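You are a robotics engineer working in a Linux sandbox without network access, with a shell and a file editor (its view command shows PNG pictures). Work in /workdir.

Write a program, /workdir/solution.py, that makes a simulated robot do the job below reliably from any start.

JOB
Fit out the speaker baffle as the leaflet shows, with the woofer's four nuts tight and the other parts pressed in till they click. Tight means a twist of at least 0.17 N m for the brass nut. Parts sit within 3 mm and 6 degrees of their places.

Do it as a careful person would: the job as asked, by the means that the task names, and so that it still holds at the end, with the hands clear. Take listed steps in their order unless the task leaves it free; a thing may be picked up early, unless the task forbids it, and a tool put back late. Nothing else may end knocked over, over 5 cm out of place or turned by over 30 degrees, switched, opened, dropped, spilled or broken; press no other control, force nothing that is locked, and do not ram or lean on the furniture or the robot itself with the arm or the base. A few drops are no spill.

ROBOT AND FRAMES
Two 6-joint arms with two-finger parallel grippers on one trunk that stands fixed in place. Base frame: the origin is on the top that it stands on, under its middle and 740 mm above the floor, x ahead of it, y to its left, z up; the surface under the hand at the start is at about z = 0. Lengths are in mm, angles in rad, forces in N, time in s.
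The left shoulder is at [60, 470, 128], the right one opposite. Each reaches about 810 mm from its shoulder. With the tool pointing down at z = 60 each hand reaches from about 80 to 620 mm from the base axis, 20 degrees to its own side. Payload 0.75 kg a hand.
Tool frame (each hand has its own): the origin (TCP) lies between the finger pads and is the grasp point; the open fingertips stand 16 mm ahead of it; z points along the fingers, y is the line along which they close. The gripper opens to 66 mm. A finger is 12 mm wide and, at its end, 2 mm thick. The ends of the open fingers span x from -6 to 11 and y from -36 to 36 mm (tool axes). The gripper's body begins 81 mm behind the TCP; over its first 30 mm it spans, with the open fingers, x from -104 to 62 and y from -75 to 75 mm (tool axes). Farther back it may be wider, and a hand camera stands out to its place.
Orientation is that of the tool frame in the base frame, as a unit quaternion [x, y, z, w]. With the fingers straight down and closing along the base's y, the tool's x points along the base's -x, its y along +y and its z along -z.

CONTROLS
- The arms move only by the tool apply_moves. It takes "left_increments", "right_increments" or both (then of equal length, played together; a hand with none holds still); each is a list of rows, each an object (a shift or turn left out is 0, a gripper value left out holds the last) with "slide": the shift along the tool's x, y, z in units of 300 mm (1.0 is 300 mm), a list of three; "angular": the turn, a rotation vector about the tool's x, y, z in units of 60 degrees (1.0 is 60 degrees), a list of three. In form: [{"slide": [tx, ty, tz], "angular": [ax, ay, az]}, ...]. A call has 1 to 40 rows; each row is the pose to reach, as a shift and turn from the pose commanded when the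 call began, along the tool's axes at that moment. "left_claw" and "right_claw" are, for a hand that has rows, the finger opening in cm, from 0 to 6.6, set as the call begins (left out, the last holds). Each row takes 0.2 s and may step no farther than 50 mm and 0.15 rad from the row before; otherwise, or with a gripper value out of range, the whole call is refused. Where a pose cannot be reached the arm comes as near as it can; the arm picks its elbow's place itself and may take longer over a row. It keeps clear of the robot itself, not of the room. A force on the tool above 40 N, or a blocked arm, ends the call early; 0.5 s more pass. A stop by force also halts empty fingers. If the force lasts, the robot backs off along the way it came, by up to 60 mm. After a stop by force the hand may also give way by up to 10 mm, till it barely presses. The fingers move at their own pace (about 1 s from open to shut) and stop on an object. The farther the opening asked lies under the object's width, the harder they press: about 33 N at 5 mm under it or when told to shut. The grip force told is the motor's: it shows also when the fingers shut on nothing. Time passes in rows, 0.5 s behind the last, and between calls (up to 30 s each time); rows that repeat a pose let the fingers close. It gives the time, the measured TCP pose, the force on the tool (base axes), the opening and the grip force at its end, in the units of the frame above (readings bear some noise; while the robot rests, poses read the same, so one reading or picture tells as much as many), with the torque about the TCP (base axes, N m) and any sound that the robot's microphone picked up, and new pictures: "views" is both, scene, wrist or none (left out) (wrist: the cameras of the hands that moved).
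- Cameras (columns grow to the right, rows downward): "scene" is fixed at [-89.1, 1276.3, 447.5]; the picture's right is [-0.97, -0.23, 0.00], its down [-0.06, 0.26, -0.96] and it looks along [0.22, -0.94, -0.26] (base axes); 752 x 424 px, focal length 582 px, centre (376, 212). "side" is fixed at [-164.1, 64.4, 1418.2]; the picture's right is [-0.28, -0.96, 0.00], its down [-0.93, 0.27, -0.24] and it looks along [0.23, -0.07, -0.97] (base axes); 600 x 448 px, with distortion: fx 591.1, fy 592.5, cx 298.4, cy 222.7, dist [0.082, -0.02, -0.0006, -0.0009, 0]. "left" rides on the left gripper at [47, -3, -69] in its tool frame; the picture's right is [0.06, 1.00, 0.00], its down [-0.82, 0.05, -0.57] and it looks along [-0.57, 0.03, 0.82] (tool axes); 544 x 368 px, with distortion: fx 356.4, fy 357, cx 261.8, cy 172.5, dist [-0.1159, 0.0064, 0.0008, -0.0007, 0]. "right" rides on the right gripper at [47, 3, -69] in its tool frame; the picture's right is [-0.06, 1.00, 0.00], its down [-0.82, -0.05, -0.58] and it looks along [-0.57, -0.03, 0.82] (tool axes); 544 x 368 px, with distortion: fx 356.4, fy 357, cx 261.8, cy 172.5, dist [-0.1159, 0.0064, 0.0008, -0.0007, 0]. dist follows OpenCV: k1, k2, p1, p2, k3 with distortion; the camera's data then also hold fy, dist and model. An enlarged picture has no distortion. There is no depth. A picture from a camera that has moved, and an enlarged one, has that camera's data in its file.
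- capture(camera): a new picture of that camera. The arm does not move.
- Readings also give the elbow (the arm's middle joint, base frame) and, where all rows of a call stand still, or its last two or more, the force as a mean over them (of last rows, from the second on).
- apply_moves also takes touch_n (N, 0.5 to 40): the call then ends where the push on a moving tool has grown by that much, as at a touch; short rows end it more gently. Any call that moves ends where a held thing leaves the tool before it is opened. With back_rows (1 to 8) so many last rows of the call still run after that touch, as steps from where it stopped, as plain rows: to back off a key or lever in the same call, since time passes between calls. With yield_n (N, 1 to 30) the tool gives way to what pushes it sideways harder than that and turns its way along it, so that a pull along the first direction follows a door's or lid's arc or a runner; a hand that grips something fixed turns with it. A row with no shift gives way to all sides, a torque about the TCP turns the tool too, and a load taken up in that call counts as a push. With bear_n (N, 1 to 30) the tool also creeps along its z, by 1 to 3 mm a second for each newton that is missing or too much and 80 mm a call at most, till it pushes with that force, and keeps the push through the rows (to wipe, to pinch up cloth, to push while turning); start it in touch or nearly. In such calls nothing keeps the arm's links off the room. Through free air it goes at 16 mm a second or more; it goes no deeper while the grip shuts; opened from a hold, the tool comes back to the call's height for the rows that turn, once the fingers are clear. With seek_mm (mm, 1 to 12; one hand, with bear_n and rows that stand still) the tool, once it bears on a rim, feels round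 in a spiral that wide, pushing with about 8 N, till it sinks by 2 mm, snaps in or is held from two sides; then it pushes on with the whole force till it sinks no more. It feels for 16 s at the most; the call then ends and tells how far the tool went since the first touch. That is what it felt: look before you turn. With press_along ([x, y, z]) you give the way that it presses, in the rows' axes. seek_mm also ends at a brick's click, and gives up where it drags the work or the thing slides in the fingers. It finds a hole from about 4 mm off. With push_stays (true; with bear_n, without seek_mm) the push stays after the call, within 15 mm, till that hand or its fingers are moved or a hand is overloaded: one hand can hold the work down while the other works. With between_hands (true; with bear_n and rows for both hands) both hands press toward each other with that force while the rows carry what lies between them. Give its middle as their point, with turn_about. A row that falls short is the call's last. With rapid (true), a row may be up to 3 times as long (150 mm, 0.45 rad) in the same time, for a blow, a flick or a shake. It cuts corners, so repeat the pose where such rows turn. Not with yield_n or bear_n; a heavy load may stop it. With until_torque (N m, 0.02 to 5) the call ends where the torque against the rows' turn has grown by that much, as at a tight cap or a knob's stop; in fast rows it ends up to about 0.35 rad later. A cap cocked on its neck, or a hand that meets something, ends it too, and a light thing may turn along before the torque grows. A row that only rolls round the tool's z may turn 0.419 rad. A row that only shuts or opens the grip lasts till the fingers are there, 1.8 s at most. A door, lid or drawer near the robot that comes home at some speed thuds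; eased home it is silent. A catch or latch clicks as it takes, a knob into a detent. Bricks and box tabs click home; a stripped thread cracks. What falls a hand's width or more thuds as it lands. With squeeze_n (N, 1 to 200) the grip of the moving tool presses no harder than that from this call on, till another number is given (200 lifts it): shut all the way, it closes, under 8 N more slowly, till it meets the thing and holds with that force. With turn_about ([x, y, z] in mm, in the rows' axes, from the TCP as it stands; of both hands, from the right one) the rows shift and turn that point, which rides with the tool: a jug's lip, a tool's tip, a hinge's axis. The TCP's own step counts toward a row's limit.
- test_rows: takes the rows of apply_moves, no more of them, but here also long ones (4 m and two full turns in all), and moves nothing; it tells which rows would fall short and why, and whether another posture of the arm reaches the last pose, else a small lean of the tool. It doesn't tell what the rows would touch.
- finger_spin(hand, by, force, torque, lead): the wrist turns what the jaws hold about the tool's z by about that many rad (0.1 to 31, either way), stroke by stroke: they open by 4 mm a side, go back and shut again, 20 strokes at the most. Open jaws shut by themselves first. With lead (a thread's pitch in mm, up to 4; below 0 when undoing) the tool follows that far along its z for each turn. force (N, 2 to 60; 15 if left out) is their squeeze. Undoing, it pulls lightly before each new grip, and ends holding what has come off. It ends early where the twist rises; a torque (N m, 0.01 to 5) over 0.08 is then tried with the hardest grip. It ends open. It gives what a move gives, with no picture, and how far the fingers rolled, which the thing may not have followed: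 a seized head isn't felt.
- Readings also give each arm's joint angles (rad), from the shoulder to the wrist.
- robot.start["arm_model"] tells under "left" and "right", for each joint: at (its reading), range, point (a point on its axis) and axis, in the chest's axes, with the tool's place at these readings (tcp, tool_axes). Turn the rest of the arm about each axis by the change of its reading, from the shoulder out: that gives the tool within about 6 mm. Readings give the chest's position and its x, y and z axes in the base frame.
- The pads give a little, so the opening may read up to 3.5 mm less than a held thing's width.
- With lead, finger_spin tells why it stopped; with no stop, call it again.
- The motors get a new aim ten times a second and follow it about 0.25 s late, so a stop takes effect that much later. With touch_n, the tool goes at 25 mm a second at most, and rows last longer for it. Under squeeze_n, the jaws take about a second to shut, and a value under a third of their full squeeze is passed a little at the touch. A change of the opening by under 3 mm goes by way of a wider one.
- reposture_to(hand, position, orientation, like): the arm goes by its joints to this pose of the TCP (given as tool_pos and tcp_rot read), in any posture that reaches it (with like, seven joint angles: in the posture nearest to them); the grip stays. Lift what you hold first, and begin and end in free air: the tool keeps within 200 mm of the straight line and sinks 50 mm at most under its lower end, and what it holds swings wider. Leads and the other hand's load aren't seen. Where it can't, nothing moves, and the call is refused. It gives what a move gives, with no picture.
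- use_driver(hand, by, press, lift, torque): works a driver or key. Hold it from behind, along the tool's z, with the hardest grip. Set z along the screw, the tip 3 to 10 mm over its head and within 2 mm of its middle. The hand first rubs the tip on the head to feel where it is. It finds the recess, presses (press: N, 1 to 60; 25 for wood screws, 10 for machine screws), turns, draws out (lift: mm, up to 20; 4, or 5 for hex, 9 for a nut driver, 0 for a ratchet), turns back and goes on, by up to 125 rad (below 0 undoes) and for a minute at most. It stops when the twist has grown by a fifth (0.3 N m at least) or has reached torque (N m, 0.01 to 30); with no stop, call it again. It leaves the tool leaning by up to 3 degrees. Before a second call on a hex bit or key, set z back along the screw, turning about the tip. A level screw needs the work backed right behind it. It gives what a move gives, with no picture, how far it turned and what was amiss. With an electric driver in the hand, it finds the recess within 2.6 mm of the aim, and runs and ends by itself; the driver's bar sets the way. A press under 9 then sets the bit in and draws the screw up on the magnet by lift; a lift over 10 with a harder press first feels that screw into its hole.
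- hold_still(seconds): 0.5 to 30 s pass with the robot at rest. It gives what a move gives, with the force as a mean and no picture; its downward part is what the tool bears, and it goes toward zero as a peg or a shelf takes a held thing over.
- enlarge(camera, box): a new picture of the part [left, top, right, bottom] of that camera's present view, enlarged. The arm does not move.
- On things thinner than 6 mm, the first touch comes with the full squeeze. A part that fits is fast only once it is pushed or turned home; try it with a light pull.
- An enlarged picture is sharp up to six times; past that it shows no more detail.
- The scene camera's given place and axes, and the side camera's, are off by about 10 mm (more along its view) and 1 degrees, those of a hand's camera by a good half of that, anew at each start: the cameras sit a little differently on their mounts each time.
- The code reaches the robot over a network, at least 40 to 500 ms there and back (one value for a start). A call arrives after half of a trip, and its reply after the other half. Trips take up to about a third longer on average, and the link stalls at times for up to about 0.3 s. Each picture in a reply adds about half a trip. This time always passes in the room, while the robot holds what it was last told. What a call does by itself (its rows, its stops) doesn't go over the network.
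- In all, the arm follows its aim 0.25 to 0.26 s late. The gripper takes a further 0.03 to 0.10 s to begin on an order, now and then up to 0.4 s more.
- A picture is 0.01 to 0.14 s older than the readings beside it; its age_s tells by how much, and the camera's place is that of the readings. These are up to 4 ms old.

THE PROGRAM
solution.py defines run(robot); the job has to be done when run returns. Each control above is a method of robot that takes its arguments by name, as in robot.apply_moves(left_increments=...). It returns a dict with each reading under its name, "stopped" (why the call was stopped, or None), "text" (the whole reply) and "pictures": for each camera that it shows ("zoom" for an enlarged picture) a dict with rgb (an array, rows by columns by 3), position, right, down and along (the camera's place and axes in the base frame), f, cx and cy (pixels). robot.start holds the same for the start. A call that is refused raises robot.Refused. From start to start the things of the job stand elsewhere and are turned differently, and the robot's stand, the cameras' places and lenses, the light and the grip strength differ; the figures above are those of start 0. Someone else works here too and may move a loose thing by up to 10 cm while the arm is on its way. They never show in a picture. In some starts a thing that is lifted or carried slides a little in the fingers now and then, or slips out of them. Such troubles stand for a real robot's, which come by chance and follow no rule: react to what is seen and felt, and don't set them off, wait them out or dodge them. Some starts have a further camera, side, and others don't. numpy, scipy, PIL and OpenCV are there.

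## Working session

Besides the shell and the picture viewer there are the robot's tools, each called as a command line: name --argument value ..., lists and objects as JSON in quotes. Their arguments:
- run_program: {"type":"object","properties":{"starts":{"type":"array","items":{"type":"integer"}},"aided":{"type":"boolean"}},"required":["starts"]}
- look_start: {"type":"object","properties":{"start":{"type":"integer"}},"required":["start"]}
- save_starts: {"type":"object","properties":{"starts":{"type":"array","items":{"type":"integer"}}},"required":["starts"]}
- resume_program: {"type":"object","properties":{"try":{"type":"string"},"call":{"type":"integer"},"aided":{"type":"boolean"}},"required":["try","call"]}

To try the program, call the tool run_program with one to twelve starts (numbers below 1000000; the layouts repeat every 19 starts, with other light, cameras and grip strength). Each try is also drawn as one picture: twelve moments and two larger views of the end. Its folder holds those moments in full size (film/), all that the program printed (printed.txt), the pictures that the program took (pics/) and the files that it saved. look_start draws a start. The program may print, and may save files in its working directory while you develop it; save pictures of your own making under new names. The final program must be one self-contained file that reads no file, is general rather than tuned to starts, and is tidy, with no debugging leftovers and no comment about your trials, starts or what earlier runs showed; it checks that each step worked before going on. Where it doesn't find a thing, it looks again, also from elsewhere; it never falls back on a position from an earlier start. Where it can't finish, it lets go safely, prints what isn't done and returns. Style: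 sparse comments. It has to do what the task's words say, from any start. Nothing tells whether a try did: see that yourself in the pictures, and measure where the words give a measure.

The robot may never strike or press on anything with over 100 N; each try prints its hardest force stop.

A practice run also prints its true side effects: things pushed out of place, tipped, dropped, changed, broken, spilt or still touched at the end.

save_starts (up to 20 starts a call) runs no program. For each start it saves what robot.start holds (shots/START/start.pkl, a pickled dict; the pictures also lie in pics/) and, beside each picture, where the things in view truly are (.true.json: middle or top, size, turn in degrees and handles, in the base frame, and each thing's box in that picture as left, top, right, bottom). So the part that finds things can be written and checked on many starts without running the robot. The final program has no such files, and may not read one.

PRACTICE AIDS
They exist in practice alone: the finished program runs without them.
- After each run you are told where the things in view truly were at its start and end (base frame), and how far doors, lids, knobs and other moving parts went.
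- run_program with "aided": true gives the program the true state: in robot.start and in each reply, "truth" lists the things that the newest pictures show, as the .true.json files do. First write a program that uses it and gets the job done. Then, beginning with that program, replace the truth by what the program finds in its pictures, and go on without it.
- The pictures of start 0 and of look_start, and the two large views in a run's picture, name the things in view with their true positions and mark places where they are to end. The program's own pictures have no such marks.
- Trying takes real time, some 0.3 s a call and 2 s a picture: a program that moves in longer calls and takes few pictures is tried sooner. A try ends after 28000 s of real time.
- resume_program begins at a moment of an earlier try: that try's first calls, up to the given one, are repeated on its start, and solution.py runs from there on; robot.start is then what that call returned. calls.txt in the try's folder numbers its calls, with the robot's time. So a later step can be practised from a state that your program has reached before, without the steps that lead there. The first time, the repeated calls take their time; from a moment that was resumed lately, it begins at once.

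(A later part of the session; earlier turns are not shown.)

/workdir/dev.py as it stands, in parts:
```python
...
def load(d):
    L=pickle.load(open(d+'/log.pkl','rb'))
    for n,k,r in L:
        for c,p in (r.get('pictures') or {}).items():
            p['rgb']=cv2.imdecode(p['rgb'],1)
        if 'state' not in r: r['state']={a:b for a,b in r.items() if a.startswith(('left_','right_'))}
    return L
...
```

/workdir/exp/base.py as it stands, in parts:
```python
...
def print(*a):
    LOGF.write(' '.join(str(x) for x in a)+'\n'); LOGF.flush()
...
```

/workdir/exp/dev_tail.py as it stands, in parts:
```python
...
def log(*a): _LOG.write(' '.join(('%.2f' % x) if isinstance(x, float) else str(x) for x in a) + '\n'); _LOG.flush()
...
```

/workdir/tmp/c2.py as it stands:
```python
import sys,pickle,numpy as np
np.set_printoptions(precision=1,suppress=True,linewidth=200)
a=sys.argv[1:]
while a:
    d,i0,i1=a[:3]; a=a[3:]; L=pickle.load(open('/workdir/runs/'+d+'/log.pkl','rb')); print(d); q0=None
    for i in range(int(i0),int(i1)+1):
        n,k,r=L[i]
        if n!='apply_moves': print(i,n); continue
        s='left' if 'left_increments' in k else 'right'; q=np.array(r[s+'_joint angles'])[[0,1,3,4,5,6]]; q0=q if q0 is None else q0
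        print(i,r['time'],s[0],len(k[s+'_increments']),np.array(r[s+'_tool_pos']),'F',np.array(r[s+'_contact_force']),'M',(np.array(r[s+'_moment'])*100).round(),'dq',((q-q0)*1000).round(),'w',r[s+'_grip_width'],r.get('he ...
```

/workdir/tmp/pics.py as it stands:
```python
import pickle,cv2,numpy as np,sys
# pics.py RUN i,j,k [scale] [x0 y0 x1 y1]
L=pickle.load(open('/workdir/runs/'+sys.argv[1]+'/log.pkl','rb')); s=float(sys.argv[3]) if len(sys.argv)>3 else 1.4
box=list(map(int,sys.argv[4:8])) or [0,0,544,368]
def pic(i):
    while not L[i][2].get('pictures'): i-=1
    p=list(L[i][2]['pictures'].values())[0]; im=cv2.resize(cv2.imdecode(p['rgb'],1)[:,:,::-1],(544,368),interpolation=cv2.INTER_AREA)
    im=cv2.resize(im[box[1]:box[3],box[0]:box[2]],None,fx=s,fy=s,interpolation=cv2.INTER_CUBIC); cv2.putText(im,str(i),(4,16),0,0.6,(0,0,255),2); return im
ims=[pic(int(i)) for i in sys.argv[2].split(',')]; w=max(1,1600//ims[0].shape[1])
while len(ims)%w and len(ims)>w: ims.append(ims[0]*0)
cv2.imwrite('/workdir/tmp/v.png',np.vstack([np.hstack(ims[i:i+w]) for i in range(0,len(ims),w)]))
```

```bash
cd /workdir && grep -a -E "tighten|screw |DONE brass" runs/029_start60/out.txt | cut -c1-130 | head -70; cat src/e_kinds.py | sed -n 1,149p
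```

```text
 screw left -2.80 2.80 251.60
  tighten 39.18 [ 0.5 -0.3  0.9] q5 2.47 F[-0.6  3.8 -0.7] Mz 0.18 w 20.4/21 t 335 
  tighten 40.32 [-2.4 -2.3  1.1] q5 -1.73 F[-8.1 -0.1  4.2] Mz 0.04 w 14.8/21 t 354 
  tighten 41.59 [-0.4  3.3  0.8] q5 -1.66 F[ 4.6 -2.3 -0.7] Mz 0.07 w 20.6/21 t 374 
  tighten 43.14 [-0.5  3.4 -0.2] q5 -1.45 F[ 4.3 -2.3 -0.8] Mz 0.20 w 20.7/21 t 393 
  tighten 44.96 [ 0.5  3.5 -0.4] q5 -1.15 F[ 4.9 -4.8 -0.1] Mz 0.08 w 20.9/21 t 412 
  tighten 46.61 [-5.7 -0.2 -0.9] q5 -1.33 F[ 0.4 -0.7 -0.1] Mz -0.12 w 19.6/21 t 434 stopped in row 27 (left hand): the torque gre
  tighten 47.35 [-0.7  1.2  0.8] q5 -0.78 F[-1.5  1.2  2. ] Mz -0.01 w 20.3/21 t 446 stopped in row 21 (left hand): the torque gre
DONE brass nut clicks 0 450.10
 screw left -2.80 2.80 492.20
  tighten 39.36 [-2.   0.5  0.5] q5 2.47 F[ 1.9 -0.2  0.1] Mz 0.12 w 20.8/21 t 572 
  tighten 41.31 [ 0.4 -0.  -0.1] q5 -1.06 F[ 4.  -4.2 -0.2] Mz 0.04 w 20.7/21 t 592 
  tighten 42.73 [1.9 2.2 1.5] q5 -1.56 F[ 2.2 -0.5 -6.1] Mz 0.02 w 21.0/21 t 609 
  tighten 43.32 [-0.5  3.1 -0.4] q5 -2.41 F[-1.1  0.7 -0.1] Mz -0.06 w 20.7/21 t 622 stopped in row 12 (left hand): the torque gre
  tighten 44.06 [ 2.1  4.3 -0.3] q5 -1.87 F[-0.2  1.1 -0.2] Mz -0.05 w 20.5/21 t 630 stopped in row 22 (left hand): the torque gre
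DONE brass nut clicks 0 633.20
 screw left -2.80 2.80 673.40
  tighten 39.79 [-3.   0.6 -1.1] q5 2.46 F[0.7 1.9 0.4] Mz 0.26 w 20.7/21 t 756 
  tighten 41.41 [2.1 2.3 0.6] q5 -1.39 F[ 5.6 -4.8  0.7] Mz 0.13 w 21.2/21 t 776 
  tighten 42.60 [0.4 1.5 2.4] q5 -1.72 F[ 0.9 -1.3 -0.3] Mz 0.07 w 20.8/21 t 796 
  tighten 44.34 [1.6 0.5 2.1] q5 -1.26 F[ 0.6 -1.1 -0.3] Mz 0.04 w 20.9/21 t 814 
  tighten 45.64 [0.2 1.1 1.9] q5 -1.70 F[ 2.5 -2.2 -0.7] Mz 0.01 w 20.8/21 t 830 
  tighten 47.44 [1.3 1.3 0.6] q5 -1.20 F[ 4.5 -6.5  0.6] Mz 0.06 w 20.8/22 t 850 
  tighten 47.93 [-0.5  4.2 -0.9] q5 -2.52 F[ 1.4 -1.3  0.1] Mz 0.02 w 20.5/21 t 866 stopped in row 11 (left hand): the torque grew
  tighten 48.13 [-0.5  1.9  0.8] q5 -2.51 F[ 0.9 -1.2  3.2] Mz -0.02 w 20.8/21 t 872 stopped in row 10 (left hand): the torque gre
DONE brass nut clicks 0 875.40
 screw left -2.80 2.80 921.40
  tighten 39.17 [-1.9 -0.3 -1.1] q5 2.46 F[ 2.9 -0.5  0.4] Mz 0.14 w 21.4/21 t 997 
  tighten 40.72 [1.2 3.  0.4] q5 -1.45 F[ 7.5 -3.  -0.6] Mz 0.05 w 20.5/21 t 1016 
  tighten 42.22 [-1.6 -2.3  2.5] q5 -1.51 F[-3.6 -2.3  0.4] Mz 0.08 w 20.2/21 t 1036 
  tighten 43.43 [0.9 4.8 0.1] q5 -1.79 F[ 0.7 -0.9  3. ] Mz -0.06 w 20.5/21 t 1053 stopped in row 23 (left hand): the torque grew 
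  tighten 44.52 [ 1.7  1.3 -0.9] q5 -0.91 F[-1.1 -0.3  0.7] Mz 0.02 w 21.0/21 t 1064 
  tighten 45.71 [0.8 1.2 2.1] q5 -1.73 F[ 0.1 -0.9  0.2] Mz 0.19 w 20.7/21 t 1082 
  tighten 46.82 [ 0.5  7.3 -0.7] q5 -1.75 F[ 9.4  1.8 -0.1] Mz 0.26 w 20.6/22 t 1098 
  tighten 47.95 [0.9 4.7 0.3] q5 -1.71 F[ 7.9 -0.8 -0.4] Mz 0.21 w 20.6/21 t 1116 
  tighten 49.32 [1.7 3.7 1.2] q5 -1.65 F[ 0.6 -0.1  3.5] Mz -0.04 w 20.6/21 t 1136 stopped in row 23 (left hand): the torque grew 
  tighten 50.40 [-3.3 -0.3 -1.1] q5 -0.76 F[-9.7  1.6  5.3] Mz 0.14 w 20.3/21 t 1147 
  tighten 51.58 [-1.4 -4.   1.3] q5 -1.72 F[-6.  -2.2  0. ] Mz 0.16 w 20.4/21 t 1167 
  tighten 51.87 [-1.1  1.8  0.7] q5 -2.66 F[ 0.8 -1.4  1.2] Mz -0.02 w 20.6/21 t 1178 stopped in row 9 (left hand): the torque gre
  tighten 52.95 [-1.3 -4.  -0.6] q5 -1.73 F[-6.2 -2.6  2.4] Mz 0.22 w 20.5/21 t 1191 
  tighten 54.14 [-1.2 -3.5  2.2] q5 -1.72 F[-2.  -5.1 -2.7] Mz 0.20 w 20.2/21 t 1208 
 screw left -2.80 2.80 1225.50
  tighten 55.48 [0.4 2.3 0.6] q5 -1.72 F[ 7.2 -2.2 -0.1] Mz 0.06 w 20.9/21 t 1245 
  tighten 56.35 [-0.4 -6.5  0.6] q5 -2.07 F[ 1.9 -1.2  1.3] Mz -0.14 w 18.6/21 t 1262 stopped in row 23 (left hand): the torque gr
  tighten 57.44 [2.5 2.4 2.8] q5 -1.18 F[ 3.8 -2.9 -6.3] Mz 0.03 w 20.9/21 t 1274 
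  tighten 58.69 [1.2 4.7 1.4] q5 -1.71 F[ 9.6 -1.1 -1. ] Mz 0.10 w 20.8/21 t 1294 
  tighten 59.06 [-2.   3.3  0.3] q5 -2.59 F[ 0.  -0.9  1.5] Mz -0.02 w 20.8/21 t 1307 stopped in row 10 (left hand): the torque gr
  tighten 60.14 [-1.2 -3.5  1.4] q5 -1.71 F[-2.7 -4.7  0. ] Mz 0.17 w 20.1/20 t 1319 
  tighten 61.46 [0.4 0.9 2.1] q5 -1.69 F[-2.3  0.5 -5.2] Mz 0.03 w 20.8/21 t 1338 
  tighten 62.76 [-1.1 -4.   2. ] q5 -1.69 F[-1.5 -5.7  0.4] Mz 0.13 w 20.0/21 t 1357 
  tighten 63.18 [-1.2  2.8 -0.2] q5 -2.58 F[ 1.9 -0.9  2. ] Mz -0.03 w 21.0/21 t 1370 stopped in row 11 (left hand): the torque gr
  tighten 63.40 [-1.4  2.8 -0.6] q5 -2.56 F[ 1.3 -1.2  1. ] Mz -0.05 w 20.7/21 t 1375 stopped in row 11 (left hand): the torque gr
DONE brass nut clicks 0 1377.60


BOARD_TOP, PANEL, STUD, PLATE = 9.0, 24.0, 16.0, 11.0
CORNERS = [(-53, -53), (53, 53), (53, -53), (-53, 53)]
LETTERING = [
    [(-13.1, -2.7), (-13.1, 2.7)], [(-11.4, -1.5), (-11.4, 1.5)], [(-8.6, -1.5), (-8.6, 1.5)],
    [(-7.1, 2.7), (-5.7, -2.7), (-4.4, 2.5), (-3.1, -2.7), (-1.7, 2.7)],
    [(2.9, 2.7), (1.2, -1), (4.7, -1)], [(3.8, 0.7), (3.8, -2.7)],
    [(6.1, -2.7), (6.1, 2.5), (8.5, 2.5)], [(8, 0), (9.1, -2.7)], [(10.1, 2.5), (13.1, 2.5), (11.3, -2.7)]]
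# Mixes of log red, green and blue in which a part stands out from the bench.
BRASS, COPPER, BLUE, GREEN = (0.3, 0.7, -1), (1.6, -1.3, -0.3), (-1, 0, 1), (-1, 1.3, -0.3)
DARK, GREY, LIGHT = (-0.33, -0.33, -0.33), (-0.13, -0.13, -0.13), (0.9, 0.7, 0)


class Kind:
    """A sort of thing. Grips are (turn, width) of the jaws about its axis, tips is how high over its foot
    the fingertips stop, rests are the tilts at which it may lie, period is its turn of symmetry (None if round)."""

    def __init__(self, name, shape, grips=(), tips=0, tint=None, rests=(0,), period=None, rough=None):
        self.name, self.shape, self.tips, self.tint, self.rests, self.period = name, shape, tips, tint, rests, period
        self.grips = [(turn, grips) for turn in range(0, 360, 15)] if np.isscalar(grips) else grips
        self.height = max([rod[4] for rod in shape.rods] + [block[5] for block in shape.blocks])
        self.radius = np.hypot(*shape.points[:, :2].T).max()
        self.size = max(self.radius, self.height / 2)
        self.alone, self.rough = [(shape, Pose())], rough or shape


def lathe(*rods):
    shape = Shape()
    for rod in rods:
        shape.rod(*rod, pitch=1.5)
    return shape


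def baffle_shape():
    shape = Shape().block((160, 95), 0, PANEL)
    for r, at in ((52, (-82, 0)), (17.2, (42, 60)), (21.7, (34, -12))):
        shape.ring(r, PANEL, at, 2)
    for x, y in CORNERS:
        shape.rod(2.5, PANEL, PANEL + STUD, (x - 82, y), (), 1).ring(1.7, PANEL + STUD, (x - 82, y), 0.7)
    return shape


def woofer_shape():
    shape = Shape().block((62, 62), 0, 3, pitch=2).ring(52, 3, pitch=2)
    for at in CORNERS:
        shape.ring(3.3, 3, at, 1.5)
    shape.rod(27.3, 36, 53, pitch=2).rod(24.8, 53, 58, rims=(1,), pitch=2)
    shape.rods += [(0, 0, 46, 3, 10), (0, 0, 38, 10, 20), (0, 0, 29, 20, 35)]
    return shape


def crossover_shape():
    shape = Shape().block((27, 87), 0, PLATE, pitch=2)
    shape.rod(4.9, PLATE, 26, (0, 63.5), (1,), 1.5).rod(3.4, PLATE, 22, (0, 17.9), (1,), 1.5)
    for y, r in ((-19, 11.1), (-48, 8.2)):
        shape.rod(r + 3, PLATE, 18.1, (0, y), (1,), 2).ring(r, 18.1, (0, y), 2)
    return shape.block((23, 8.9), PLATE, 15.8, (0, -75.1), (1,), 2).frame((20.1, 6.2), 15.8, (0, -75.1), 2)


def coil_shape(r, height, bore):
    shape = lathe((r, 0, 2), (r - 1.2, 2, height - 2), (r, height - 2, height))
    return shape.ring(bore, height, pitch=1).ring(bore, 0, pitch=1)


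def capacitor_shape(r, height):
    return lathe((r, 0, 9.2), (r, 9.2, height - 0.8)).ring(r - 2.1, height, pitch=1.5)


def nut_shape():
    shape = Shape().rod(7.6, 0, 5.6, pitch=1).rod(10.85, 6.8, 16.2, rims=(0,), pitch=1).rod(10.33, 16.2, 17, rims=(1,), pitch=1)
    return shape.ring(2.85, 17, pitch=0.7).ring(3.88, 0, pitch=0.7)


def port_shape():
    return lathe((17, 0, 13.7), (20, 13.7, 16.7), (17, 16.7, 66)).ring(14.5, 66, pitch=1.5).ring(14.5, 0, pitch=1.5)


def tweeter_shape():
    return lathe((21.5, 0, 9.9), (26, 9.9, 12.8), (18.3, 12.8, 27.8), (16.9, 27.8, 31))


def resistor_shape():
    shape = Shape().block((20, 6), 0, 15, pitch=1.5)
    for stroke in LETTERING:
        for a, b in zip(stroke, stroke[1:]):
            side = np.cross(unit(vec(*b, 0) - vec(*a, 0)), UP) * 0.4
            shape.line(vec(*a, 15) + side, vec(*b, 15) + side, 2.5).line(vec(*a, 15) - side, vec(*b, 15) - side, 2.5)
    return shape


def leaflet_shape():
    shape = Shape().line((-210, 0, 0), (210, 0, 0), 5)
    shape.blocks.append((-210, 0, -60, 210, 150, 300))
    return shape.line((-210, 0, 0), (-210, 0, 100)).line((210, 0, 0), (210, 0, 100))


LEAFLET = Kind('leaflet', leaflet_shape())
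BOARD = Kind('board', Shape().block((380, 125), 0, BOARD_TOP, pitch=6))
BAFFLE = Kind('baffle', baffle_shape())
WOOFER = Kind('woofer', woofer_shape(), 54.6, 37, DARK, (0,), math.pi / 2)
NUT = Kind('brass nut', nut_shape(), 21.6, 5, BRASS, (0, 90, 180))
PORT = Kind('port tube', port_shape(), 34, 22, GREY, (0, 93, 180))
TWEETER = Kind('tweeter', tweeter_shape(), 36.6, 16, GREY, (0, 180))
CROSSOVER = Kind('crossover board', crossover_shape(), [(90, 54), (270, 54)], 3, GREEN, (0,), 2 * math.pi)
LARGE_COIL = Kind('large coil', coil_shape(21, 22, 5.1), 42, 4, COPPER, (0, 90))
SMALL_COIL = Kind('small coil', coil_shape(15, 18, 3.65), 30, 4, COPPER, (0, 90))
RESISTOR = Kind('resistor', resistor_shape(), [(0, 12), (180, 12), (90, 40), (270, 40)], 8.5, LIGHT,
                (0, 90, 180), math.pi, Shape().block((20, 6), 0, 15, pitch=1.5))
SMALL_CAPACITOR = Kind('small capacitor', capacitor_shape(8, 26), 16, 12, BRASS, (0, 90, 180))
LARGE_CAPACITOR = Kind('large capacitor', capacitor_shape(11, 34), 22, 12, BLUE, (0, 90, 180))

# What carries a part, its place on that, and how far above the place it meets its hole, post or stud.
Slot = namedtuple('Slot', 'kind carrier place travel')
STEPS = [
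    Slot(WOOFER, BAFFLE, flat(-82, 0, PANEL), STUD),
    *[Slot(NUT, BAFFLE, flat(x - 82, y, PANEL + 7), STUD - 7) for x, y in CORNERS],
    Slot(PORT, BAFFLE, flat(42, 60, PANEL - 13.7), 13.7),
    Slot(TWEETER, BAFFLE, flat(34, -12, PANEL - 9.9), 9.9),
    Slot(CROSSOVER, BAFFLE, flat(120, 0, PANEL), 9),
    Slot(LARGE_COIL, CROSSOVER, flat(0, 63.5, PLATE), 15),
    Slot(SMALL_COIL, CROSSOVER, flat(0, 17.9, PLATE), 11),
    Slot(RESISTOR, CROSSOVER, flat(0, -75.1, PLATE), 4.8),
    Slot(SMALL_CAPACITOR, CROSSOVER, flat(0, -48, PLATE), 7.1),
    Slot(LARGE_CAPACITOR, CROSSOVER, flat(0, -19, PLATE), 7.1),
]
UNCLIPPED, BULKY = (WOOFER, NUT), (WOOFER, CROSSOVER)
COILS, CAPACITORS = (LARGE_COIL, SMALL_COIL), (LARGE_CAPACITOR, SMALL_CAPACITOR)


class Thing:
    """A part on the bench; seat is its pose on the baffle once it is fitted, turned is how far a nut is run down,
    moves is how often it has been set down elsewhere and tries how often the hand has gone for it."""

    def __init__(self, kind, pose):
        self.kind, self.pose, self.seat = kind, pose, None
        self.turned, self.moves, self.tries, self.askew = 0.0, 0, 0, False

    @property
    def middle(self):
        return self.pose @ (UP * self.kind.height / 2)

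    def facing(self, eye):
        """How squarely an end of the part faces that point."""
        return abs(unit(eye - self.middle) @ self.pose.axis)

    def bounds(self, margin):
        points = self.pose @ self.kind.shape.points
        return np.array(list(itertools.product(*zip(points.min(0) - margin, points.max(0) + margin))))
```

```bash
cd /workdir && python3 tmp/c2.py 029_start60 68 77 | cut -c1-250; python3 - <<'E'
import pickle,numpy as np
np.set_printoptions(precision=1,suppress=True,linewidth=200)
L=pickle.load(open('/workdir/runs/029_start60/log.pkl','rb'))
n,k,r=L[72]
print(r['text'][:1500])
for row in k['left_increments']: print(np.array(row['slide'])*300, np.array(row['angular'])*60)
print(L[71][2]['left_tcp_rot'])
E
python3 tmp/pics.py 029_start60 77,79 1
```

```text
029_start60
68 capture
69 150.4 l 2 [325.4 444.5  91.5] F [ 0.3  0.8 -4.5] M [ -3. -10.  -2.] dq [0. 0. 0. 0. 0. 0.] w 65.8  
70 152.2 l 6 [327.2 444.6  62. ] F [ 1.1 -0.5  3.1] M [ 0. 10.  1.] dq [   0.   63.   50.   -2. -117.   -8.] w 65.8  
71 153.7 l 1 [327.1 444.8  61.6] F [-0.6 -0.3  8.8] M [-12.  18.  -1.] dq [   0.   63.   50.   -2. -118.   -8.] w 55.6  
72 154.9 l 3 [326.2 444.7  77.8] F [ 1.1 -0.6 -1.6] M [  8. -17.   4.] dq [  0.  22.  28.  -2. -59. -12.] w 55.7  
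73 158.9 l 14 [326.8 383.2 129.1] F [1.3 8.6 1. ] M [-53.  12.  -5.] dq [ 305.  -26. -107. -131.  110.  325.] w 0.0  stopped in row 9 (left hand): the force on the tool passed its limit at 41 N (the readings are from after the stop); the commanded po
74 159.7 l 1 [320.9 369.9 127.8] F [-1.9  1.   0.7] M [ 0. -5.  0.] dq [ 322.  -26. -107.  -78.  110.  325.] w 0.0  
75 161.0 l 1 [315.7 358.2 127. ] F [-1.7  0.9 -0.1] M [ -4. -13.   1.] dq [ 335.  -25. -107.  -29.  112.  322.] w 8.0  
76 162.0 l 2 [310.1 346.7 127. ] F [-0.8  0.1  0.9] M [ 5.  4. -3.] dq [ 345.  -25. -107.   23.  112.  316.] w 8.0  
77 165.6 l 8 [275.4 390.6 199.9] F [ 4.2 -2.2  1.7] M [ -5. -11.  -4.] dq [ 249. -232. -173.    9.  409.  -24.] w 66.0  
time: 154.9
left_tool_pos: [326.2, 444.7, 77.8]
left_tcp_rot: [0.086, 0.996, -0.001, -0.004]
left_contact_force: [1.1, -0.6, -1.6]
left_moment: [0.08, -0.17, 0.04]
left_grip_width: 55.7
left_finger_force: 15.0
left_joint angles: [0.093, -0.154, 0.0, 2.271, 0.003, 1.035, -0.084]
left_elbow: [75.2, 467.4, 431.8]
right_tool_pos: [264.9, -442.1, 245.9]
right_tcp_rot: [-0.023, 0.981, -0.017, -0.191]
right_contact_force: [1.6, -0.1, 0.6]
right_moment: [0.0, 0.05, 0.0]
right_grip_width: 65.7
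right_finger_force: 0.1
right_joint angles: [0.129, -0.255, 0.0, 1.834, 0.007, 1.95, 0.082]
right_elbow: [43.0, -472.6, 435.2]
left joints allow a turn about the tool's z of: [2.967, -3.142]
chest position: [-0.0, 0.0, 128.0]
chest axes: [[1.0, 0.0, 0.0], [0.0, 1.0, 0.0], [0.0, 0.0, 1.0]]
[ -5.3   0.3 -17.1] [-0.2 -2.2  0. ]
[ -5.    0.3 -23.1] [-0.2 -2.2  0. ]
[ -4.7   0.2 -29.1] [-0.2 -2.2  0. ]
[0.085, 0.996, -0.001, -0.007]
```

View /workdir/tmp/v.png

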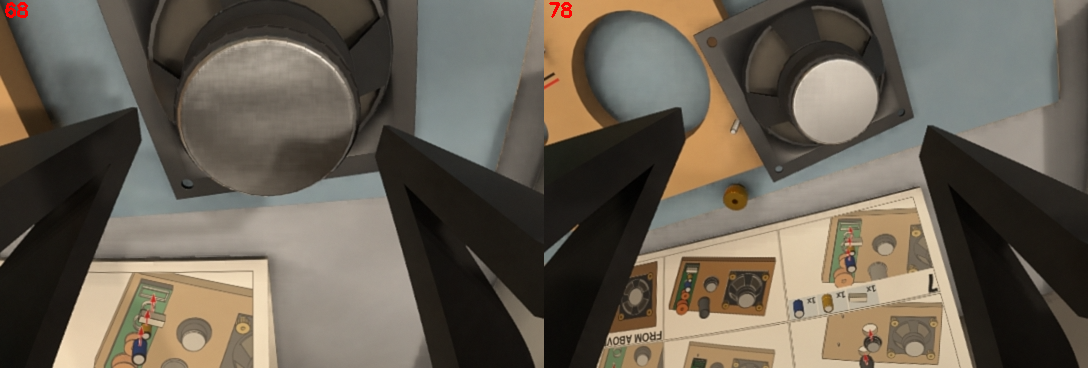

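```bash
cd /workdir && python3 - <<'E'
import pickle,numpy as np,glob
np.set_printoptions(precision=1,suppress=True,linewidth=200)
L=pickle.load(open('/workdir/runs/029_start60/log.pkl','rb'))
n,k,r=L[73]
print(r['stopped']); print(r['text'][:330])
for i in (73,74,75,76):
    print(i,[ (np.array(row['slide'])*300).round().tolist() for row in L[i][1]['left_increments']])
# finger force right after lifting, for all picks in this batch
for d in sorted(glob.glob('/workdir/runs/029_*')):
    L=pickle.load(open(d+'/log.pkl','rb')); out=[]
    for i,(n,k,r) in enumerate(L):
        if n=='apply_moves' and r['stopped'] and ('left the tool' in r['stopped'] or 'limit' in r['stopped']):
            s='left' if 'left_increments' in k else 'right'
            out.append((i,r['time'],[ (L[j][2].get(s+'_finger_force'),L[j][2].get(s+'_grip_width')) for j in range(i-3,i+1) if L[j][0]=='apply_moves'], r['stopped'][:60]))
    print(d[-7:]); [print('  ',o) for o in out]
E
```

```text
stopped in row 9 (left hand): the force on the tool passed its limit at 41 N (the readings are from after the stop); the commanded pose is now the measured one
time: 158.9
left_tool_pos: [326.8, 383.2, 129.1]
left_tcp_rot: [0.094, 0.994, 0.055, 0.021]
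left_contact_force: [1.3, 8.6, 1.0]
left_moment: [-0.53, 0.12, -0.05]
left_grip_width: 0.0
left_finger_force: 10.5
left_joint angles: [0.398, -0.202, 0.0, 2.136, -0.126, 1.204, 0.253]
left_elbow: [57.8, 470.6, 435.6]
right_tool_pos: [264.
73 [[-0.0, -0.0, -5.0], [-4.0, -20.0, -25.0], [-6.0, -39.0, -39.0], [-7.0, -58.0, -31.0], [-6.0, -77.0, -31.0], [-4.0, -96.0, -31.0], [3.0, -114.0, -19.0], [4.0, -135.0, -39.0], [11.0, -154.0, -31.0], [18.0, -172.0, -53.0], [27.0, -191.0, -45.0], [27.0, -191.0, -45.0], [27.0, -191.0, -45.0], [27.0, -191.0, -45.0]]
74 [[0.0, 0.0, 0.0]]
75 [[3.0, -14.0, -1.0]]
76 [[3.0, -12.0, -0.0], [3.0, -12.0, -0.0]]
start58
   (308, 618.1, [(0.1, 28.6), (0.0, 28.6), (0.6, 28.7), (19.0, 0.0)], 'stopped in row 25 (left hand): the held thing left the tool;')
   (323, 646.3, [(0.5, 28.8), (0.2, 28.7), (19.0, 0.0)], 'stopped in row 22 (left hand): the held thing left the tool;')
start59
start60
   (73, 158.9, [(0.1, 65.8), (21.1, 55.6), (15.0, 55.7), (10.5, 0.0)], 'stopped in row 9 (left hand): the force on the tool passed i')
start63
   (493, 832.8, [(0.1, 65.8), (32.7, 53.4), (0.1, 54.0), (25.5, 0.0)], 'stopped in row 1 (right hand): the held thing left the tool;')
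start65
   (697, 1113.1, [(0.0, 43.9), (28.5, 28.4), (29.4, 28.4), (23.1, 0.0)], 'stopped in row 11 (left hand): the held thing left the tool;')
start66
   (215, 468.4, [(0.1, 35.0), (25.1, 20.6), (25.2, 20.6), (19.3, 0.0)], 'stopped in row 8 (right hand): the held thing left the tool;')
start67
start70
   (745, 1264.5, [(0.1, 55.5), (21.7, 41.6), (21.5, 41.6), (17.6, 0.1)], 'stopped in row 7 (right hand): the held thing left the tool;')
start71
start74
   (693, 1298.4, [(0.1, 55.4), (24.2, 41.6), (23.8, 41.6), (17.1, 0.0)], 'stopped in row 13 (right hand): the held thing left the tool')
```

```bash
cd /workdir && cat > tmp/nuts.py <<'E'
import re,sys,glob
for d in sys.argv[1:]:
    lines=[l for l in open(d+'/out.txt',errors='ignore') if 'crept' not in l]
    cur=[];y0=None;grip=0
    for l in lines:
        if l.startswith(' screw') and not cur: cur=['']; y0=None
        if not cur: continue
        m=re.search(r'(tighten|turn) ([\d.]+) .* w [\d.]+/(\d+)',l)
        if m:
            grip=m[3]
            if m[1]=='tighten' or 'stopped' in l: cur.append(('T' if m[1]=='tighten' else 't')+('!' if 'torque' in l or 'the torq' in l else ''))
        m=re.search(r'(?:review|centre) .* yaw (-?\d+) T.* yaw (-?\d+)',l)
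        if m and len(cur)>1:
            y=int(m[1])-int(m[2]); y0=y if y0 is None else y0
            cur[-1]+=str((y0-y+180)%360-180)
        if l.startswith('DONE'):
            print(d[-7:],grip,' '.join(cur)[:170]); cur=[]
E
python3 tmp/nuts.py runs/029_* runs/028_start{57,61,68,72,75}
```

```text
start58 24  t!0 T8 t!9 T11 t!10 T11 t!11 t!11 T12 t!13 T!16 T17 t!17 T18 t!18 t!18 T!19 T18 t!18 T20 t!19 T20 t!20 T20 t!20 T!20 T21 t!21 T t!21 T!21 T!
start58 24  t!0 T!5 T!
start58 23  t!0 T7 t!7 T t!8 T!9 T10 t!10 T!11 T!
start58 24  t!0 T t!9 T10 t!9 T11 t!10 T!11 T!
start59 33  t!0 T!1 T!
start59 33  t!0 T!12 T!
start59 33  t!0 T!10 T!
start59 33  t!0 T!6 T!
start60 21  t!0 T t!4 T7 t!6 T7 t!9 T10 t!13 T13 t!14 T!14 T!
start60 21  t!0 T t!8 T t!9 T t!9 T!10 T!
start60 21  t!0 T2 t!4 T6 t!6 T t!10 T t!10 T t!12 T t!12 T!12 T!
start60 21  t!0 T t!2 T4 t!4 T t!5 T!6 T t!7 T t!8 T8 t!9 T9 t!13 T!13 T14 t!14 T15 t!15 T!15 T15 t!15 T16 t!16 t!16 T t!16 T!17 T17 t!17 T18 t!18 T!18 T18 t!18 T t!19 T19 t!19 T!20
start63 33  t!0 T!14 T!
start63 33  t!0 T!11 T!
start63 33  t!0 T!4 T!
start63 33  t!0 T!7 T!
start65 29  t!0 T!14 T!
start65 29  t!0 T!19 T!
start65 29  t!0 T!8 T!
start65 29  t!0 T!10 T!
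start67 29  t!0 T!14 T!
start67 29  t!0 T!8 T!
start67 29  t!0 T!8 T!
start67 29  t!0 T t!16 T!17 T!
start70 22  t!0 T t!5 T t!7 T!7 T!
start70 22  t!0 T t!12 T13 t!13 T!14 T t!15 T!16 T16 t!16 T!17 T!
start70 22  t!0 T t!11 T13 t!13 T t!14 T!14 T!
start70 22  t!0 T t!-4 T6 t!6 T t!7 T!7 T t!9 T!9 T!
start71 33  t!0 T!9 T!
start71 33  t!0 T!10 T!
start71 33  t!0 T!11 T!
start71 33  t!0 T!7 T!
start74 24  t!0 T t!5 T6 t!7 T9 t!9 T t!10 T!10 T!
start74 24  t!0 T t!3 T3 t!3 T!4 T!
start74 24  t!0 T t!10 T t!11 T t!12 T!12 T!
start74 24  t!0 T-68 t!159 T107 t!92 T94 t!94 T96 t!96 T97 t!97 T!98 T!
start57 23  t!0 T!13 T!
start57 23  t!0 T!3 T t!8 T!9 T!
start57 23  t!0 T!11 T!
start57 23  t!0 T t!4 T t!8 T!8 T!
start61 22  t!0 T t!12 T t!14 T!15 T t!17 T!17 T t!22 T!22 T!
start61 22  t!0 T!0 T!
start61 22  t!0 T t!8 T t!8 T!9 T t!10 T!10 T t!3 T t!8 T!10 T!
start61 22  t!0 T t!7 T t!9 t!9 T t!11 T t!12 T t!13 T!13 T!
start68 33  t!0 T!8 T!
start68 34  t!0 T!5 T!
start68 33  t!0 T!2 T!
start68 33  t!0 T!15 T!
start72 33  t!0 T!9 T!
start72 33  t!0 T!12 T!
start72 33  t!0 T!3 T!
start72 34  t!0 T!11 T!
start75 27  t!0 T!12 T!
start75 27  t!0 T t!8 T!9 T!
start75 27  t!0 T!6 T t!8 T!9 T!
start75 27  t!0 T t!-166 T!-150 T!
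```

```bash
cd /workdir && grep -av crept runs/029_start60/out.txt | cut -c1-200 | grep -a -B8 -A10 "no way there"; echo ======; grep -av crept runs/029_start74/out.txt | cut -c1-200 | grep -a -B16 -A12 "fell short";  echo ======; grep -av crept runs/029_start74/out.txt | cut -c1-200 | grep -a -B14 -A5 "baffle is not"
```

```text
  truth T[-44, -233, 33] tilt 0 yaw -129 1388.70
 candidates port tube [(0.78, [-41.0, -231.0, 28.0], 1)]
SETBACK the port tube is not where it was 1415.10 
 recognise port tube moved [ 1.8 -2.   2.8] foot [ -39.5 -232.9   -1.9] tilt 0.43 0.68 335
  truth T[-44, -233, 33] tilt 0 yaw -129 1427.00
port tube right relay 1.37 lean 0.00 to [103.9  21.5   0. ] tilt 0.00 t 1427.00
 before grasp [ 0.2  0.1 -0.  -0.2  0.1 -0. ] 0.66 309 T[-44, -233, 33] tilt 0 yaw -129
 gripped 32.80 of 34 [-0.1 -0.6 -0.4] F[-0.9 -0.8  6.8] Mz 0.00 w 32.8/21 t 1435 
SETBACK the right hand has no way there 1436.60 
 in hand [-0.4 -0.1 -0.6  0.1 -0.1  0. ] [ 2.  -0.1 37.4] 0.76 187 32.80
 set down [-0.4  1.   0.3] F[ 0.7 -1.3 18.6] Mz -0.01 w 32.8/22 t 1442 
 recognise port tube moved [-1.2 -0.6 -0.3] foot [ -41.  -232.1   -1.9] tilt 0.17 0.69 337
  truth T[-45, -233, 33] tilt 0 yaw -129 1450.80
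port tube right relay 1.75 lean 0.00 to [103.9  21.5   0. ] tilt 0.00 t 1450.80
 before grasp [ 0.7  0.1 -0.1 -0.2 -0.  -0. ] 0.65 311 T[-45, -233, 33] tilt 0 yaw -129
 gripped 32.50 of 34 [ 0.5 -0.6  0.4] F[-0.1 -0.1  7. ] Mz 0.00 w 32.5/20 t 1459 
 in hand [-0.4 -0.3 -0.5  0.4 -0.1 -0. ] [ 2.5 -0.3 36.7] 0.68 180 32.50
 set down [ 0.3  0.4 -0.8] F[0.1 2.  7.8] Mz -0.03 w 32.5/21 t 1472 
 recognise port tube moved [ 0.4 -0.3  0.1] foot [104.5  21.8  -0.7] tilt 0.21 0.82 298
======
 before grasp [ 0.6  0.4  0.2  0.2 -0.2  0. ] 0.85 258 T[359, -438, 20] tilt 0 yaw 2
 gripped 41.10 of 42 [-0.7  0.  -0.3] F[ 0.6 -0.2  7. ] Mz 0.01 w 41.1/24 t 1339 
 in hand [-0.1 -0.6  0.4  0.1  0.   0. ] [ 2.6 -0.6 20.4] 0.74 220 40.50
 carrier [-0.1  1.   0.8] yaw -93.33 z 10.47 tilt [0. 0.] 0.72 180 0.78 34
 in hand [ 0.1 -0.  -0.1  0.1  0.2 -0. ] [ 2.7 -0.7 20.3] 0.75 220 40.50
 carrier [0.2 0.1 1. ] yaw -93.36 z 11.45 tilt [0. 0.] 0.69 101 0.82 32
 hover [-0.9  0.4 26.3] [ 0.4 -0.6 -0.2] F[0.3 0.  0.7] Mz 0.02 w 40.5/22 t 1345 
 carrier [-0.2 -0.1 -0.4] yaw -92.99 z 11.09 tilt [0. 0.] 0.77 400 0.80 38
 review [0.3 0.2 0.9] tilt 0.56 0.86 170 T[375, -342, 56] tilt 0 yaw 15 T[318, -219, 29] tilt 0 yaw -93
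 carrier [0.5 0.2 0.2] yaw -93.00 z 11.25 tilt [0. 0.] 0.73 444 0.79 43
 review [ 0.3 -0.2  0.4] tilt 0.26 0.80 217 T[375, -342, 56] tilt 0 yaw 15 T[318, -219, 29] tilt 0 yaw -93
DONE large coil clicks 4 1372.10
 recognise small coil moved [ 0.  -0.9 -1.6] foot [ 103.7 -586.1   -0.7] tilt 0.32 0.81 181
  truth T[97, -584, 9] tilt 0 yaw 15 1380.40
small coil right final 3.44 lean 12.00 to [ 0.  17.9 11. ] tilt 0.00 t 1380.40
 before grasp [-0.1  0.1  0.3 -0.5 -0.1 -0.1] 0.86 145 T[97, -584, 9] tilt 0 yaw 15
SETBACK the right hand fell short 1387.40 
 recognise small coil moved [ 0.3  0.  -0.3] foot [ 103.8 -585.8   -0.7] tilt 0.34 0.81 180
  truth T[97, -584, 9] tilt 0 yaw 15 1396.70
small coil right final 6.59 lean 24.00 to [ 0.  17.9 11. ] tilt 0.00 t 1396.70
 before grasp [-0.2 -0.4  0.2  0.  -0.  -0. ] 0.92 86 T[97, -584, 9] tilt 0 yaw 15
 gripped 28.80 of 30 [-0.3  0.  -0.6] F[ 0.3 -1.5  6.9] Mz -0.02 w 28.8/24 t 1407 
 in hand [ 0.  -0.5 -0.1 -0.2  0.1 -0.1] [-3.1 -0.5 21.6] 0.89 63 28.80
 carrier [-0.1 -0.4 -0.4] yaw -93.27 z 10.83 tilt [0. 0.] 0.69 495 0.87 117
 in hand [ 0.1 -0.   0.   0.   0.3  0. ] [-3.1 -0.5 21.6] 0.92 63 28.80
 carrier [0.2 0.3 0. ] yaw -93.22 z 10.87 tilt [0. 0.] 0.64 473 0.86 106
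 hover [-0.6 -0.6 24.4] [ 0.1 -0.5 -0.2] F[ 0.7 -0.2  3. ] Mz 0.02 w 28.8/23 t 1417 
 carrier [ 0.   0.1 -0.1] yaw -93.08 z 10.79 tilt [0. 0.] 0.73 711 0.77 100
 review [0.1 0.  2. ] tilt 0.05 0.94 107 T[329, -339, 55] tilt 0 yaw 92 T[318, -219, 29] tilt 0 yaw -93
======
 carrier [ 1.   0.6 -0.9] yaw -91.10 z 6.66 tilt [0. 0.] 0.76 105 0.73 54
 hover [-0.  -0.1 29.5] [-0.1  0.2 -0.1] F[0.1 0.3 2.1] Mz 0.02 w 20.4/24 t 910 
 carrier [ 0.1 -0.1 -1. ] yaw -91.30 z 5.68 tilt [0. 0.] 0.83 89 0.84 57
 review [ 0.7 -1.1  2.7] tilt 0.43 0.71 140 T[373, -87, 49] tilt 0 yaw 45 T[316, -220, 29] tilt 0 yaw -92
 carrier [0.5 0.2 0.1] yaw -91.46 z 5.82 tilt [0. 0.] 0.81 87 0.83 52
 review [ 1.  -1.4  3.1] tilt 0.31 0.73 141 T[373, -87, 49] tilt 0 yaw 45 T[316, -220, 29] tilt 0 yaw -92
 screw right -2.80 2.80 929.80
  stroke from [0.9 0.4 0.1] q5 -2.79 F[-4.2 -5.1 -0.7] Mz 0.02 w 28.9/0 t 934 
  turn 5.02 [-3.3  2.2 -2.5] q5 2.22 F[-1.3 -0.5  3.6] Mz -0.09 w 19.1/24 t 941 stopped in row 18 (right hand): the torque grew by the amount asked;=
 carrier [ 3.7 -2.4 -2.3] yaw -91.85 z 3.52 tilt [0. 0.] 0.61 70 0.82 29
 review [ 1.2 -1.6 -0.3] tilt 0.83 0.34 149 T[374, -86, 49] tilt 0 yaw 122 T[317, -220, 29] tilt 0 yaw -92
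  stroke from [ 2.1 -1.5 -0.1] q5 1.37 F[6.3 6.9 2.8] Mz 0.05 w 28.7/0 t 946 
  tighten 6.10 [-2.6 -4.3 -0.1] q5 2.46 F[-7.  -5.9  0.7] Mz 0.13 w 19.5/24 t 954 
 CARRIER LOST 0.37 172
SETBACK the baffle is not where it was 957.90 
 baffle again [-2.2  4.3  5.5] 0.62 859 T[319, -216, 29] tilt 0 yaw -92
 carrier [ 1.1  1.  -2.3] yaw -92.09 z 6.71 tilt [0. 0.] 0.79 92 0.82 53
 review [ 0.9 -1.1  2.2] tilt 0.40 0.76 141 T[377, -84, 49] tilt 0 yaw -170 T[319, -216, 29] tilt 0 yaw -92
 screw right -2.80 2.80 972.00
  stroke from [-0.1  0.2 -1.2] q5 -2.80 F[-2.3 -0.9 -2. ] Mz 0.04 w 28.6/0 t 976 
```

```bash
cd /workdir && cat > tmp/nz.py <<'E'
import re,sys,numpy as np
A=[];B=[]
for d in sys.argv[1:]:
    lines=[l for l in open(d+'/out.txt',errors='ignore') if 'crept' not in l]
    z=None;row=[]
    for i,l in enumerate(lines):
        m=re.search(r'carrier .* z (-?[\d.]+) tilt',l)
        if m: z=float(m[1])
        m=re.search(r'review \[\s*(\S+)\s+(\S+)\s+(\S+?)\s*\] tilt \S+ (\S+) \d+ T\[\S+ \S+ (\d+)\]',l)
        if m and float(m[4])>0.5 and i+1<len(lines):
            if lines[i+1].startswith(' screw') and m[5]=='49': A.append((z,z+float(m[3]))); row.append('%.1f/%.1f'%A[-1])
            if lines[i+1].startswith('  stroke') and m[5]=='44': B.append((z,z+float(m[3])+5))
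    print(d[-11:],' '.join(row))
for X in (A,B): X=np.array(X); print(len(X),X.mean(0),X.std(0),X.min(0),X.max(0))
E
python3 tmp/nz.py runs/029_* runs/028_*
```

```text
029_start58 10.3/10.3 8.7/10.0 9.9/9.7 9.3/9.1
029_start59 10.4/12.1 9.2/9.7 9.9/9.5 10.2/10.5
029_start60 10.8/10.6 8.9/10.0 9.8/10.0 9.6/10.1
029_start63 9.6/11.3 8.9/9.5 9.8/10.1 10.6/10.1
029_start65 10.7/10.8 8.8/9.8 9.9/10.4 9.7/9.6
029_start66 
029_start67 9.3/9.4 8.4/9.1 10.3/10.1 5.5/8.5
029_start70 10.1/10.0 9.2/9.8 10.9/11.4 6.2/9.0
029_start71 9.4/10.6 9.2/9.8 9.2/10.0 9.6/10.2
029_start74 8.6/8.8 10.1/10.3 10.1/9.9 5.8/8.9 6.7/8.9Traceback (most recent call last):
  File "/workdir/tmp/nz.py", line 11, in <module>
    if lines[i+1].startswith(' screw') and m[5]=='49': A.append((z,z+float(m[3]))); row.append('%.1f/%.1f'%A[-1])
                                                                   ~^~~~~~~~~~~~
TypeError: unsupported operand type(s) for +: 'NoneType' and 'float'
```

```bash
cd /workdir && grep -a -n -E "carrier|DONE|hover|screw" runs/029_start67/out.txt | sed -n 28,50p | cut -c1-120; ls runs/029_start67 | grep hoverbrass | sort -t_ -k2 -n | tr '\n' ' '
```

```text
189: hover [ 0.1  0.2 22.9] [-0.3 -0.   0.1] F[-0.2  1.3  3. ] Mz -0.04 w 20.6/29 t 580 
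203: carrier [-0.1 -0.   0.2] yaw -89.60 z 10.14 tilt [0. 0.] 0.74 305 0.87 46
205: carrier [-0.   0.7  0.2] yaw -89.76 z 10.30 tilt [0. 0.] 0.70 223 0.87 43
207: screw right -2.80 2.80 597.60
222: carrier [-0.9  0.  -0.5] yaw -89.34 z 9.76 tilt [0. 0.] 0.85 182 0.94 87
226: carrier [ 0.2  0.2 -0.2] yaw -89.27 z 9.51 tilt [0. 0.] 0.87 164 0.94 102
230:DONE brass nut clicks 0 690.60
244: carrier [-1.1 -0.4 -2.3] yaw -89.22 z 7.22 tilt [0. 0.] 0.75 116 0.79 73
246: carrier [ 0.7  0.9 -1.5] yaw -88.98 z 5.71 tilt [0. 0.] 0.81 87 0.78 45
247: hover [-0.1 -0.6 29.5] [-0.3  0.5 -0. ] F[0.9 1.  2.4] Mz 0.05 w 20.3/28 t 739 
263: carrier [ 0.1 -0.1 -0.5] yaw -89.15 z 5.21 tilt [0. 0.] 0.84 84 0.84 57
265: carrier [-0.   0.1  0.2] yaw -89.11 z 5.46 tilt [0. 0.] 0.81 72 0.84 51
267: screw right -2.80 2.80 758.10
282: carrier [ 0.8 -0.1  0.7] yaw -89.34 z 6.17 tilt [0. 0.] 0.63 59 0.82 28
288: carrier [-1.  -0.5  2.4] yaw -89.18 z 8.57 tilt [0. 0.] 0.63 102 0.85 24
292: carrier [0.5 0.  0.1] yaw -89.73 z 8.63 tilt [0. 0.] 0.66 106 0.83 27
296:DONE brass nut clicks 0 865.60
303: carrier [1.3 0.4 0.6] yaw -89.38 z 9.28 tilt [0. 0.] 0.89 74 0.92 32
305: carrier [ 0.2 -0.1  0. ] yaw -89.27 z 9.29 tilt [0. 0.] 0.91 67 0.93 32
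306: hover [ 2.1 -0.1 26.4] [-0.1  0.3 -0.4] F[0.6 0.3 2.8] Mz -0.01 w 32.7/29 t 900 
326: carrier [ 0.   0.6 -0.7] yaw -88.86 z 8.63 tilt [0. 0.] 0.76 336 0.89 31
328:DONE port tube clicks 1 918.10
335: carrier [ 0.1 -0.   0.6] yaw -89.06 z 9.26 tilt [0. 0.] 0.74 183 0.83 59
o_151_hoverbrass_nut.jpg o_153_hoverbrass_nut.jpg o_173_hoverbrass_nut.jpg o_175_hoverbrass_nut.jpg o_194_hoverbrass_nut.jpg o_201_hoverbrass_nut.jpg o_206_hoverbrass_nut.jpg o_235_hoverbrass_nut.jpg o_237_hoverbrass_nut.jpg o_257_hoverbrass_nut.jpg o_259_hoverbrass_nut.jpg o_283_hoverbrass_nut.jpg o_288_hoverbrass_nut.jpg o_295_hoverbrass_nut.jpg o_312_hoverbrass_nut.jpg o_314_hoverbrass_nut.jpg o_331_hoverbrass_nut.jpg o_333_hoverbrass_nut.jpg o_364_hoverbrass_nut.jpg o_369_hoverbrass_nut.jpg o_398_hoverbrass_nut.jpg o_400_hoverbrass_nut.jpg o_419_hoverbrass_nut.jpg o_421_hoverbrass_nut.jpg o_445_hoverbrass_nut.jpg o_455_hoverbrass_nut.jpg o_462_hoverbrass_nut.jpg 
```

```bash
cd /workdir && python3 - <<'E'
import cv2, numpy as np
d='runs/029_start67/'
fs=['o_398_hoverbrass_nut.jpg','o_400_hoverbrass_nut.jpg','o_419_hoverbrass_nut.jpg','o_421_hoverbrass_nut.jpg']
ims=[cv2.resize(cv2.imread(d+f),(760,514)) for f in fs]
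cv2.imwrite('tmp/v.png',np.vstack([np.hstack(ims[:2]),np.hstack(ims[2:])]))
E
cat tmp/off.py; cat tmp/t2.py
```

```text
import pickle,glob,sys,os,time
os.chdir('/tmp'); exec(''.join(open(f).read() for f in sorted(glob.glob('/workdir/src/*.py')))); np.set_printoptions(precision=1,suppress=True,linewidth=200)
def log(*a): print(*[('%.2f'%x if isinstance(x,float) else x) for x in a])
def trace(*a): pass
def truth(*a): return ''
def draw(view, items, name):
    im = view.rgb[:, :, ::-1].astype(np.uint8).copy(); m = view.blind > 0; im[m] = im[m] // 2 + np.uint8([50, 0, 50])
    for k, (pieces, pose, others) in enumerate(items):
        for x, y in view.edges(pieces, pose, others)[1]: cv2.circle(im, (int(x * 8), int(y * 8)), 7, [(0, 0, 255), (0, 255, 0), (255, 0, 255), (255, 255, 0)][k % 4], -1, cv2.LINE_AA, 3)
    DRAWN.append(cv2.resize(im,(544,368)))
DRAWN=[]
def show():
    ims=DRAWN[:]
    while len(ims)%3 and len(ims)>3: ims.append(ims[0]*0)
    cv2.imwrite('/workdir/tmp/v.png',np.vstack([np.hstack(ims[i:i+3]) for i in range(0,len(ims),3)]))
def decode(p): return dict(p,rgb=cv2.imdecode(p['rgb'],1))
class Past:
    def __init__(s,d):
        d='/workdir/runs/'+d; s.L=pickle.load(open(d+'/log.pkl','rb')); s.V=pickle.load(open(d+'/views.pkl','rb')); S=s.S=next(v for v in s.V if 'survey' in v)
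        s.start=dict(s.L[0][2],pictures={c:decode(p) for c,p in s.L[0][2]['pictures'].items()}); s.Refused=Exception
        s.job=j=Job(s); s.arms={a.side:a for a in j.hands.arms}
        for a in j.hands.arms: a.errors=S['errors'][a.side]
        j.bench.baffle=Thing(BAFFLE,Pose(*S['baffle'])); j.bench.lay_board(Pose(*S['board']))
    def view(s,i):
        v=[v for v in s.V if v.get('i')==i][-1]; a=s.arms[v['side']]; a.q=v['q']; a.opening=v['opening']; a.errors=v['errors']
        return a,a.view(decode(list(s.L[i][2]['pictures'].values())[0]))
exec(open('/workdir/tmp/off.py').read())
import re
name=sys.argv[1]; P=Past(name); j=P.job; b=j.bench; quiet=[]
def log(*a): quiet.append(' '.join(('%.2f'%x if isinstance(x,float) else str(x)) for x in a))
def draw(*a): pass
fs=sorted((int(m[1]),m[2].replace('_',' ')) for f in os.listdir('/workdir/runs/'+name) if (m:=re.match(r'o_(\d+)_(?:hover|lost)(.*)\.jpg',f)))
print('overhang',b.overhang(),len(b.rockings()))
T=None; SH=[]
if sys.argv[3]=='level': Bench.overhang=lambda s:0
for n,k in fs[:int(sys.argv[2])]:
    arm,view=P.view(n-1); v=[v for v in P.V if v.get('i')==n-1][-1]
    for t in P.L[n-1][2].get('truth') or []:
        if 'baffle' in t['name']: T=t
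    slots=[s for s in STEPS if s.kind.name==k]
    idx=STEPS.index(slots[0]); b.parts=[]
    for s in STEPS[:idx]:
        p=Thing(s.kind,Pose()); p.seat=(STEPS[7].place if s.carrier is CROSSOVER else Pose())@s.place; b.parts.append(p)
    b.move_baffle(b.baffle.pose)
    slot=min(slots,key=lambda s:norm((b.carrier(s).pose@s.place.p-arm.tool.p)[:2]))
    if v['load'] in ('woofer','crossover board') or k=='woofer' and n>120: continue
    for a in j.hands.arms: a.load=None
    if v['load']:
        arm.load=Thing(slot.kind,Pose(p=arm.tool@vec(2,0,TIP+slot.kind.tips))); b.parts.append(arm.load)
    elif slot.kind is not NUT or 1:
        p=Thing(slot.kind,Pose()); p.seat=(STEPS[7].place if slot.carrier is CROSSOVER else Pose())@slot.place
        if os.path.exists('/workdir/runs/%s/o_%03d_review%s.jpg'%(name,n,k.replace(' ','_'))): b.parts.append(p); b.move_baffle(b.baffle.pose)
    try: j.fitter.sight(view,slot)
    except Astray: pass
    if 'LOST' in quiet[-1]: SH.append((0,0,0)); continue
    w=quiet[-1].split(); SH.append((float(w[-4]),float(w[-2]),b.baffle.pose.tilt/DEG))
SH=np.array(SH); print(len(SH),'lost',(SH[:,0]==0).sum(),SH[SH[:,0]>0].mean(0)*100, np.percentile(SH[:,2],[10,25,50,75,90,100]))
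```

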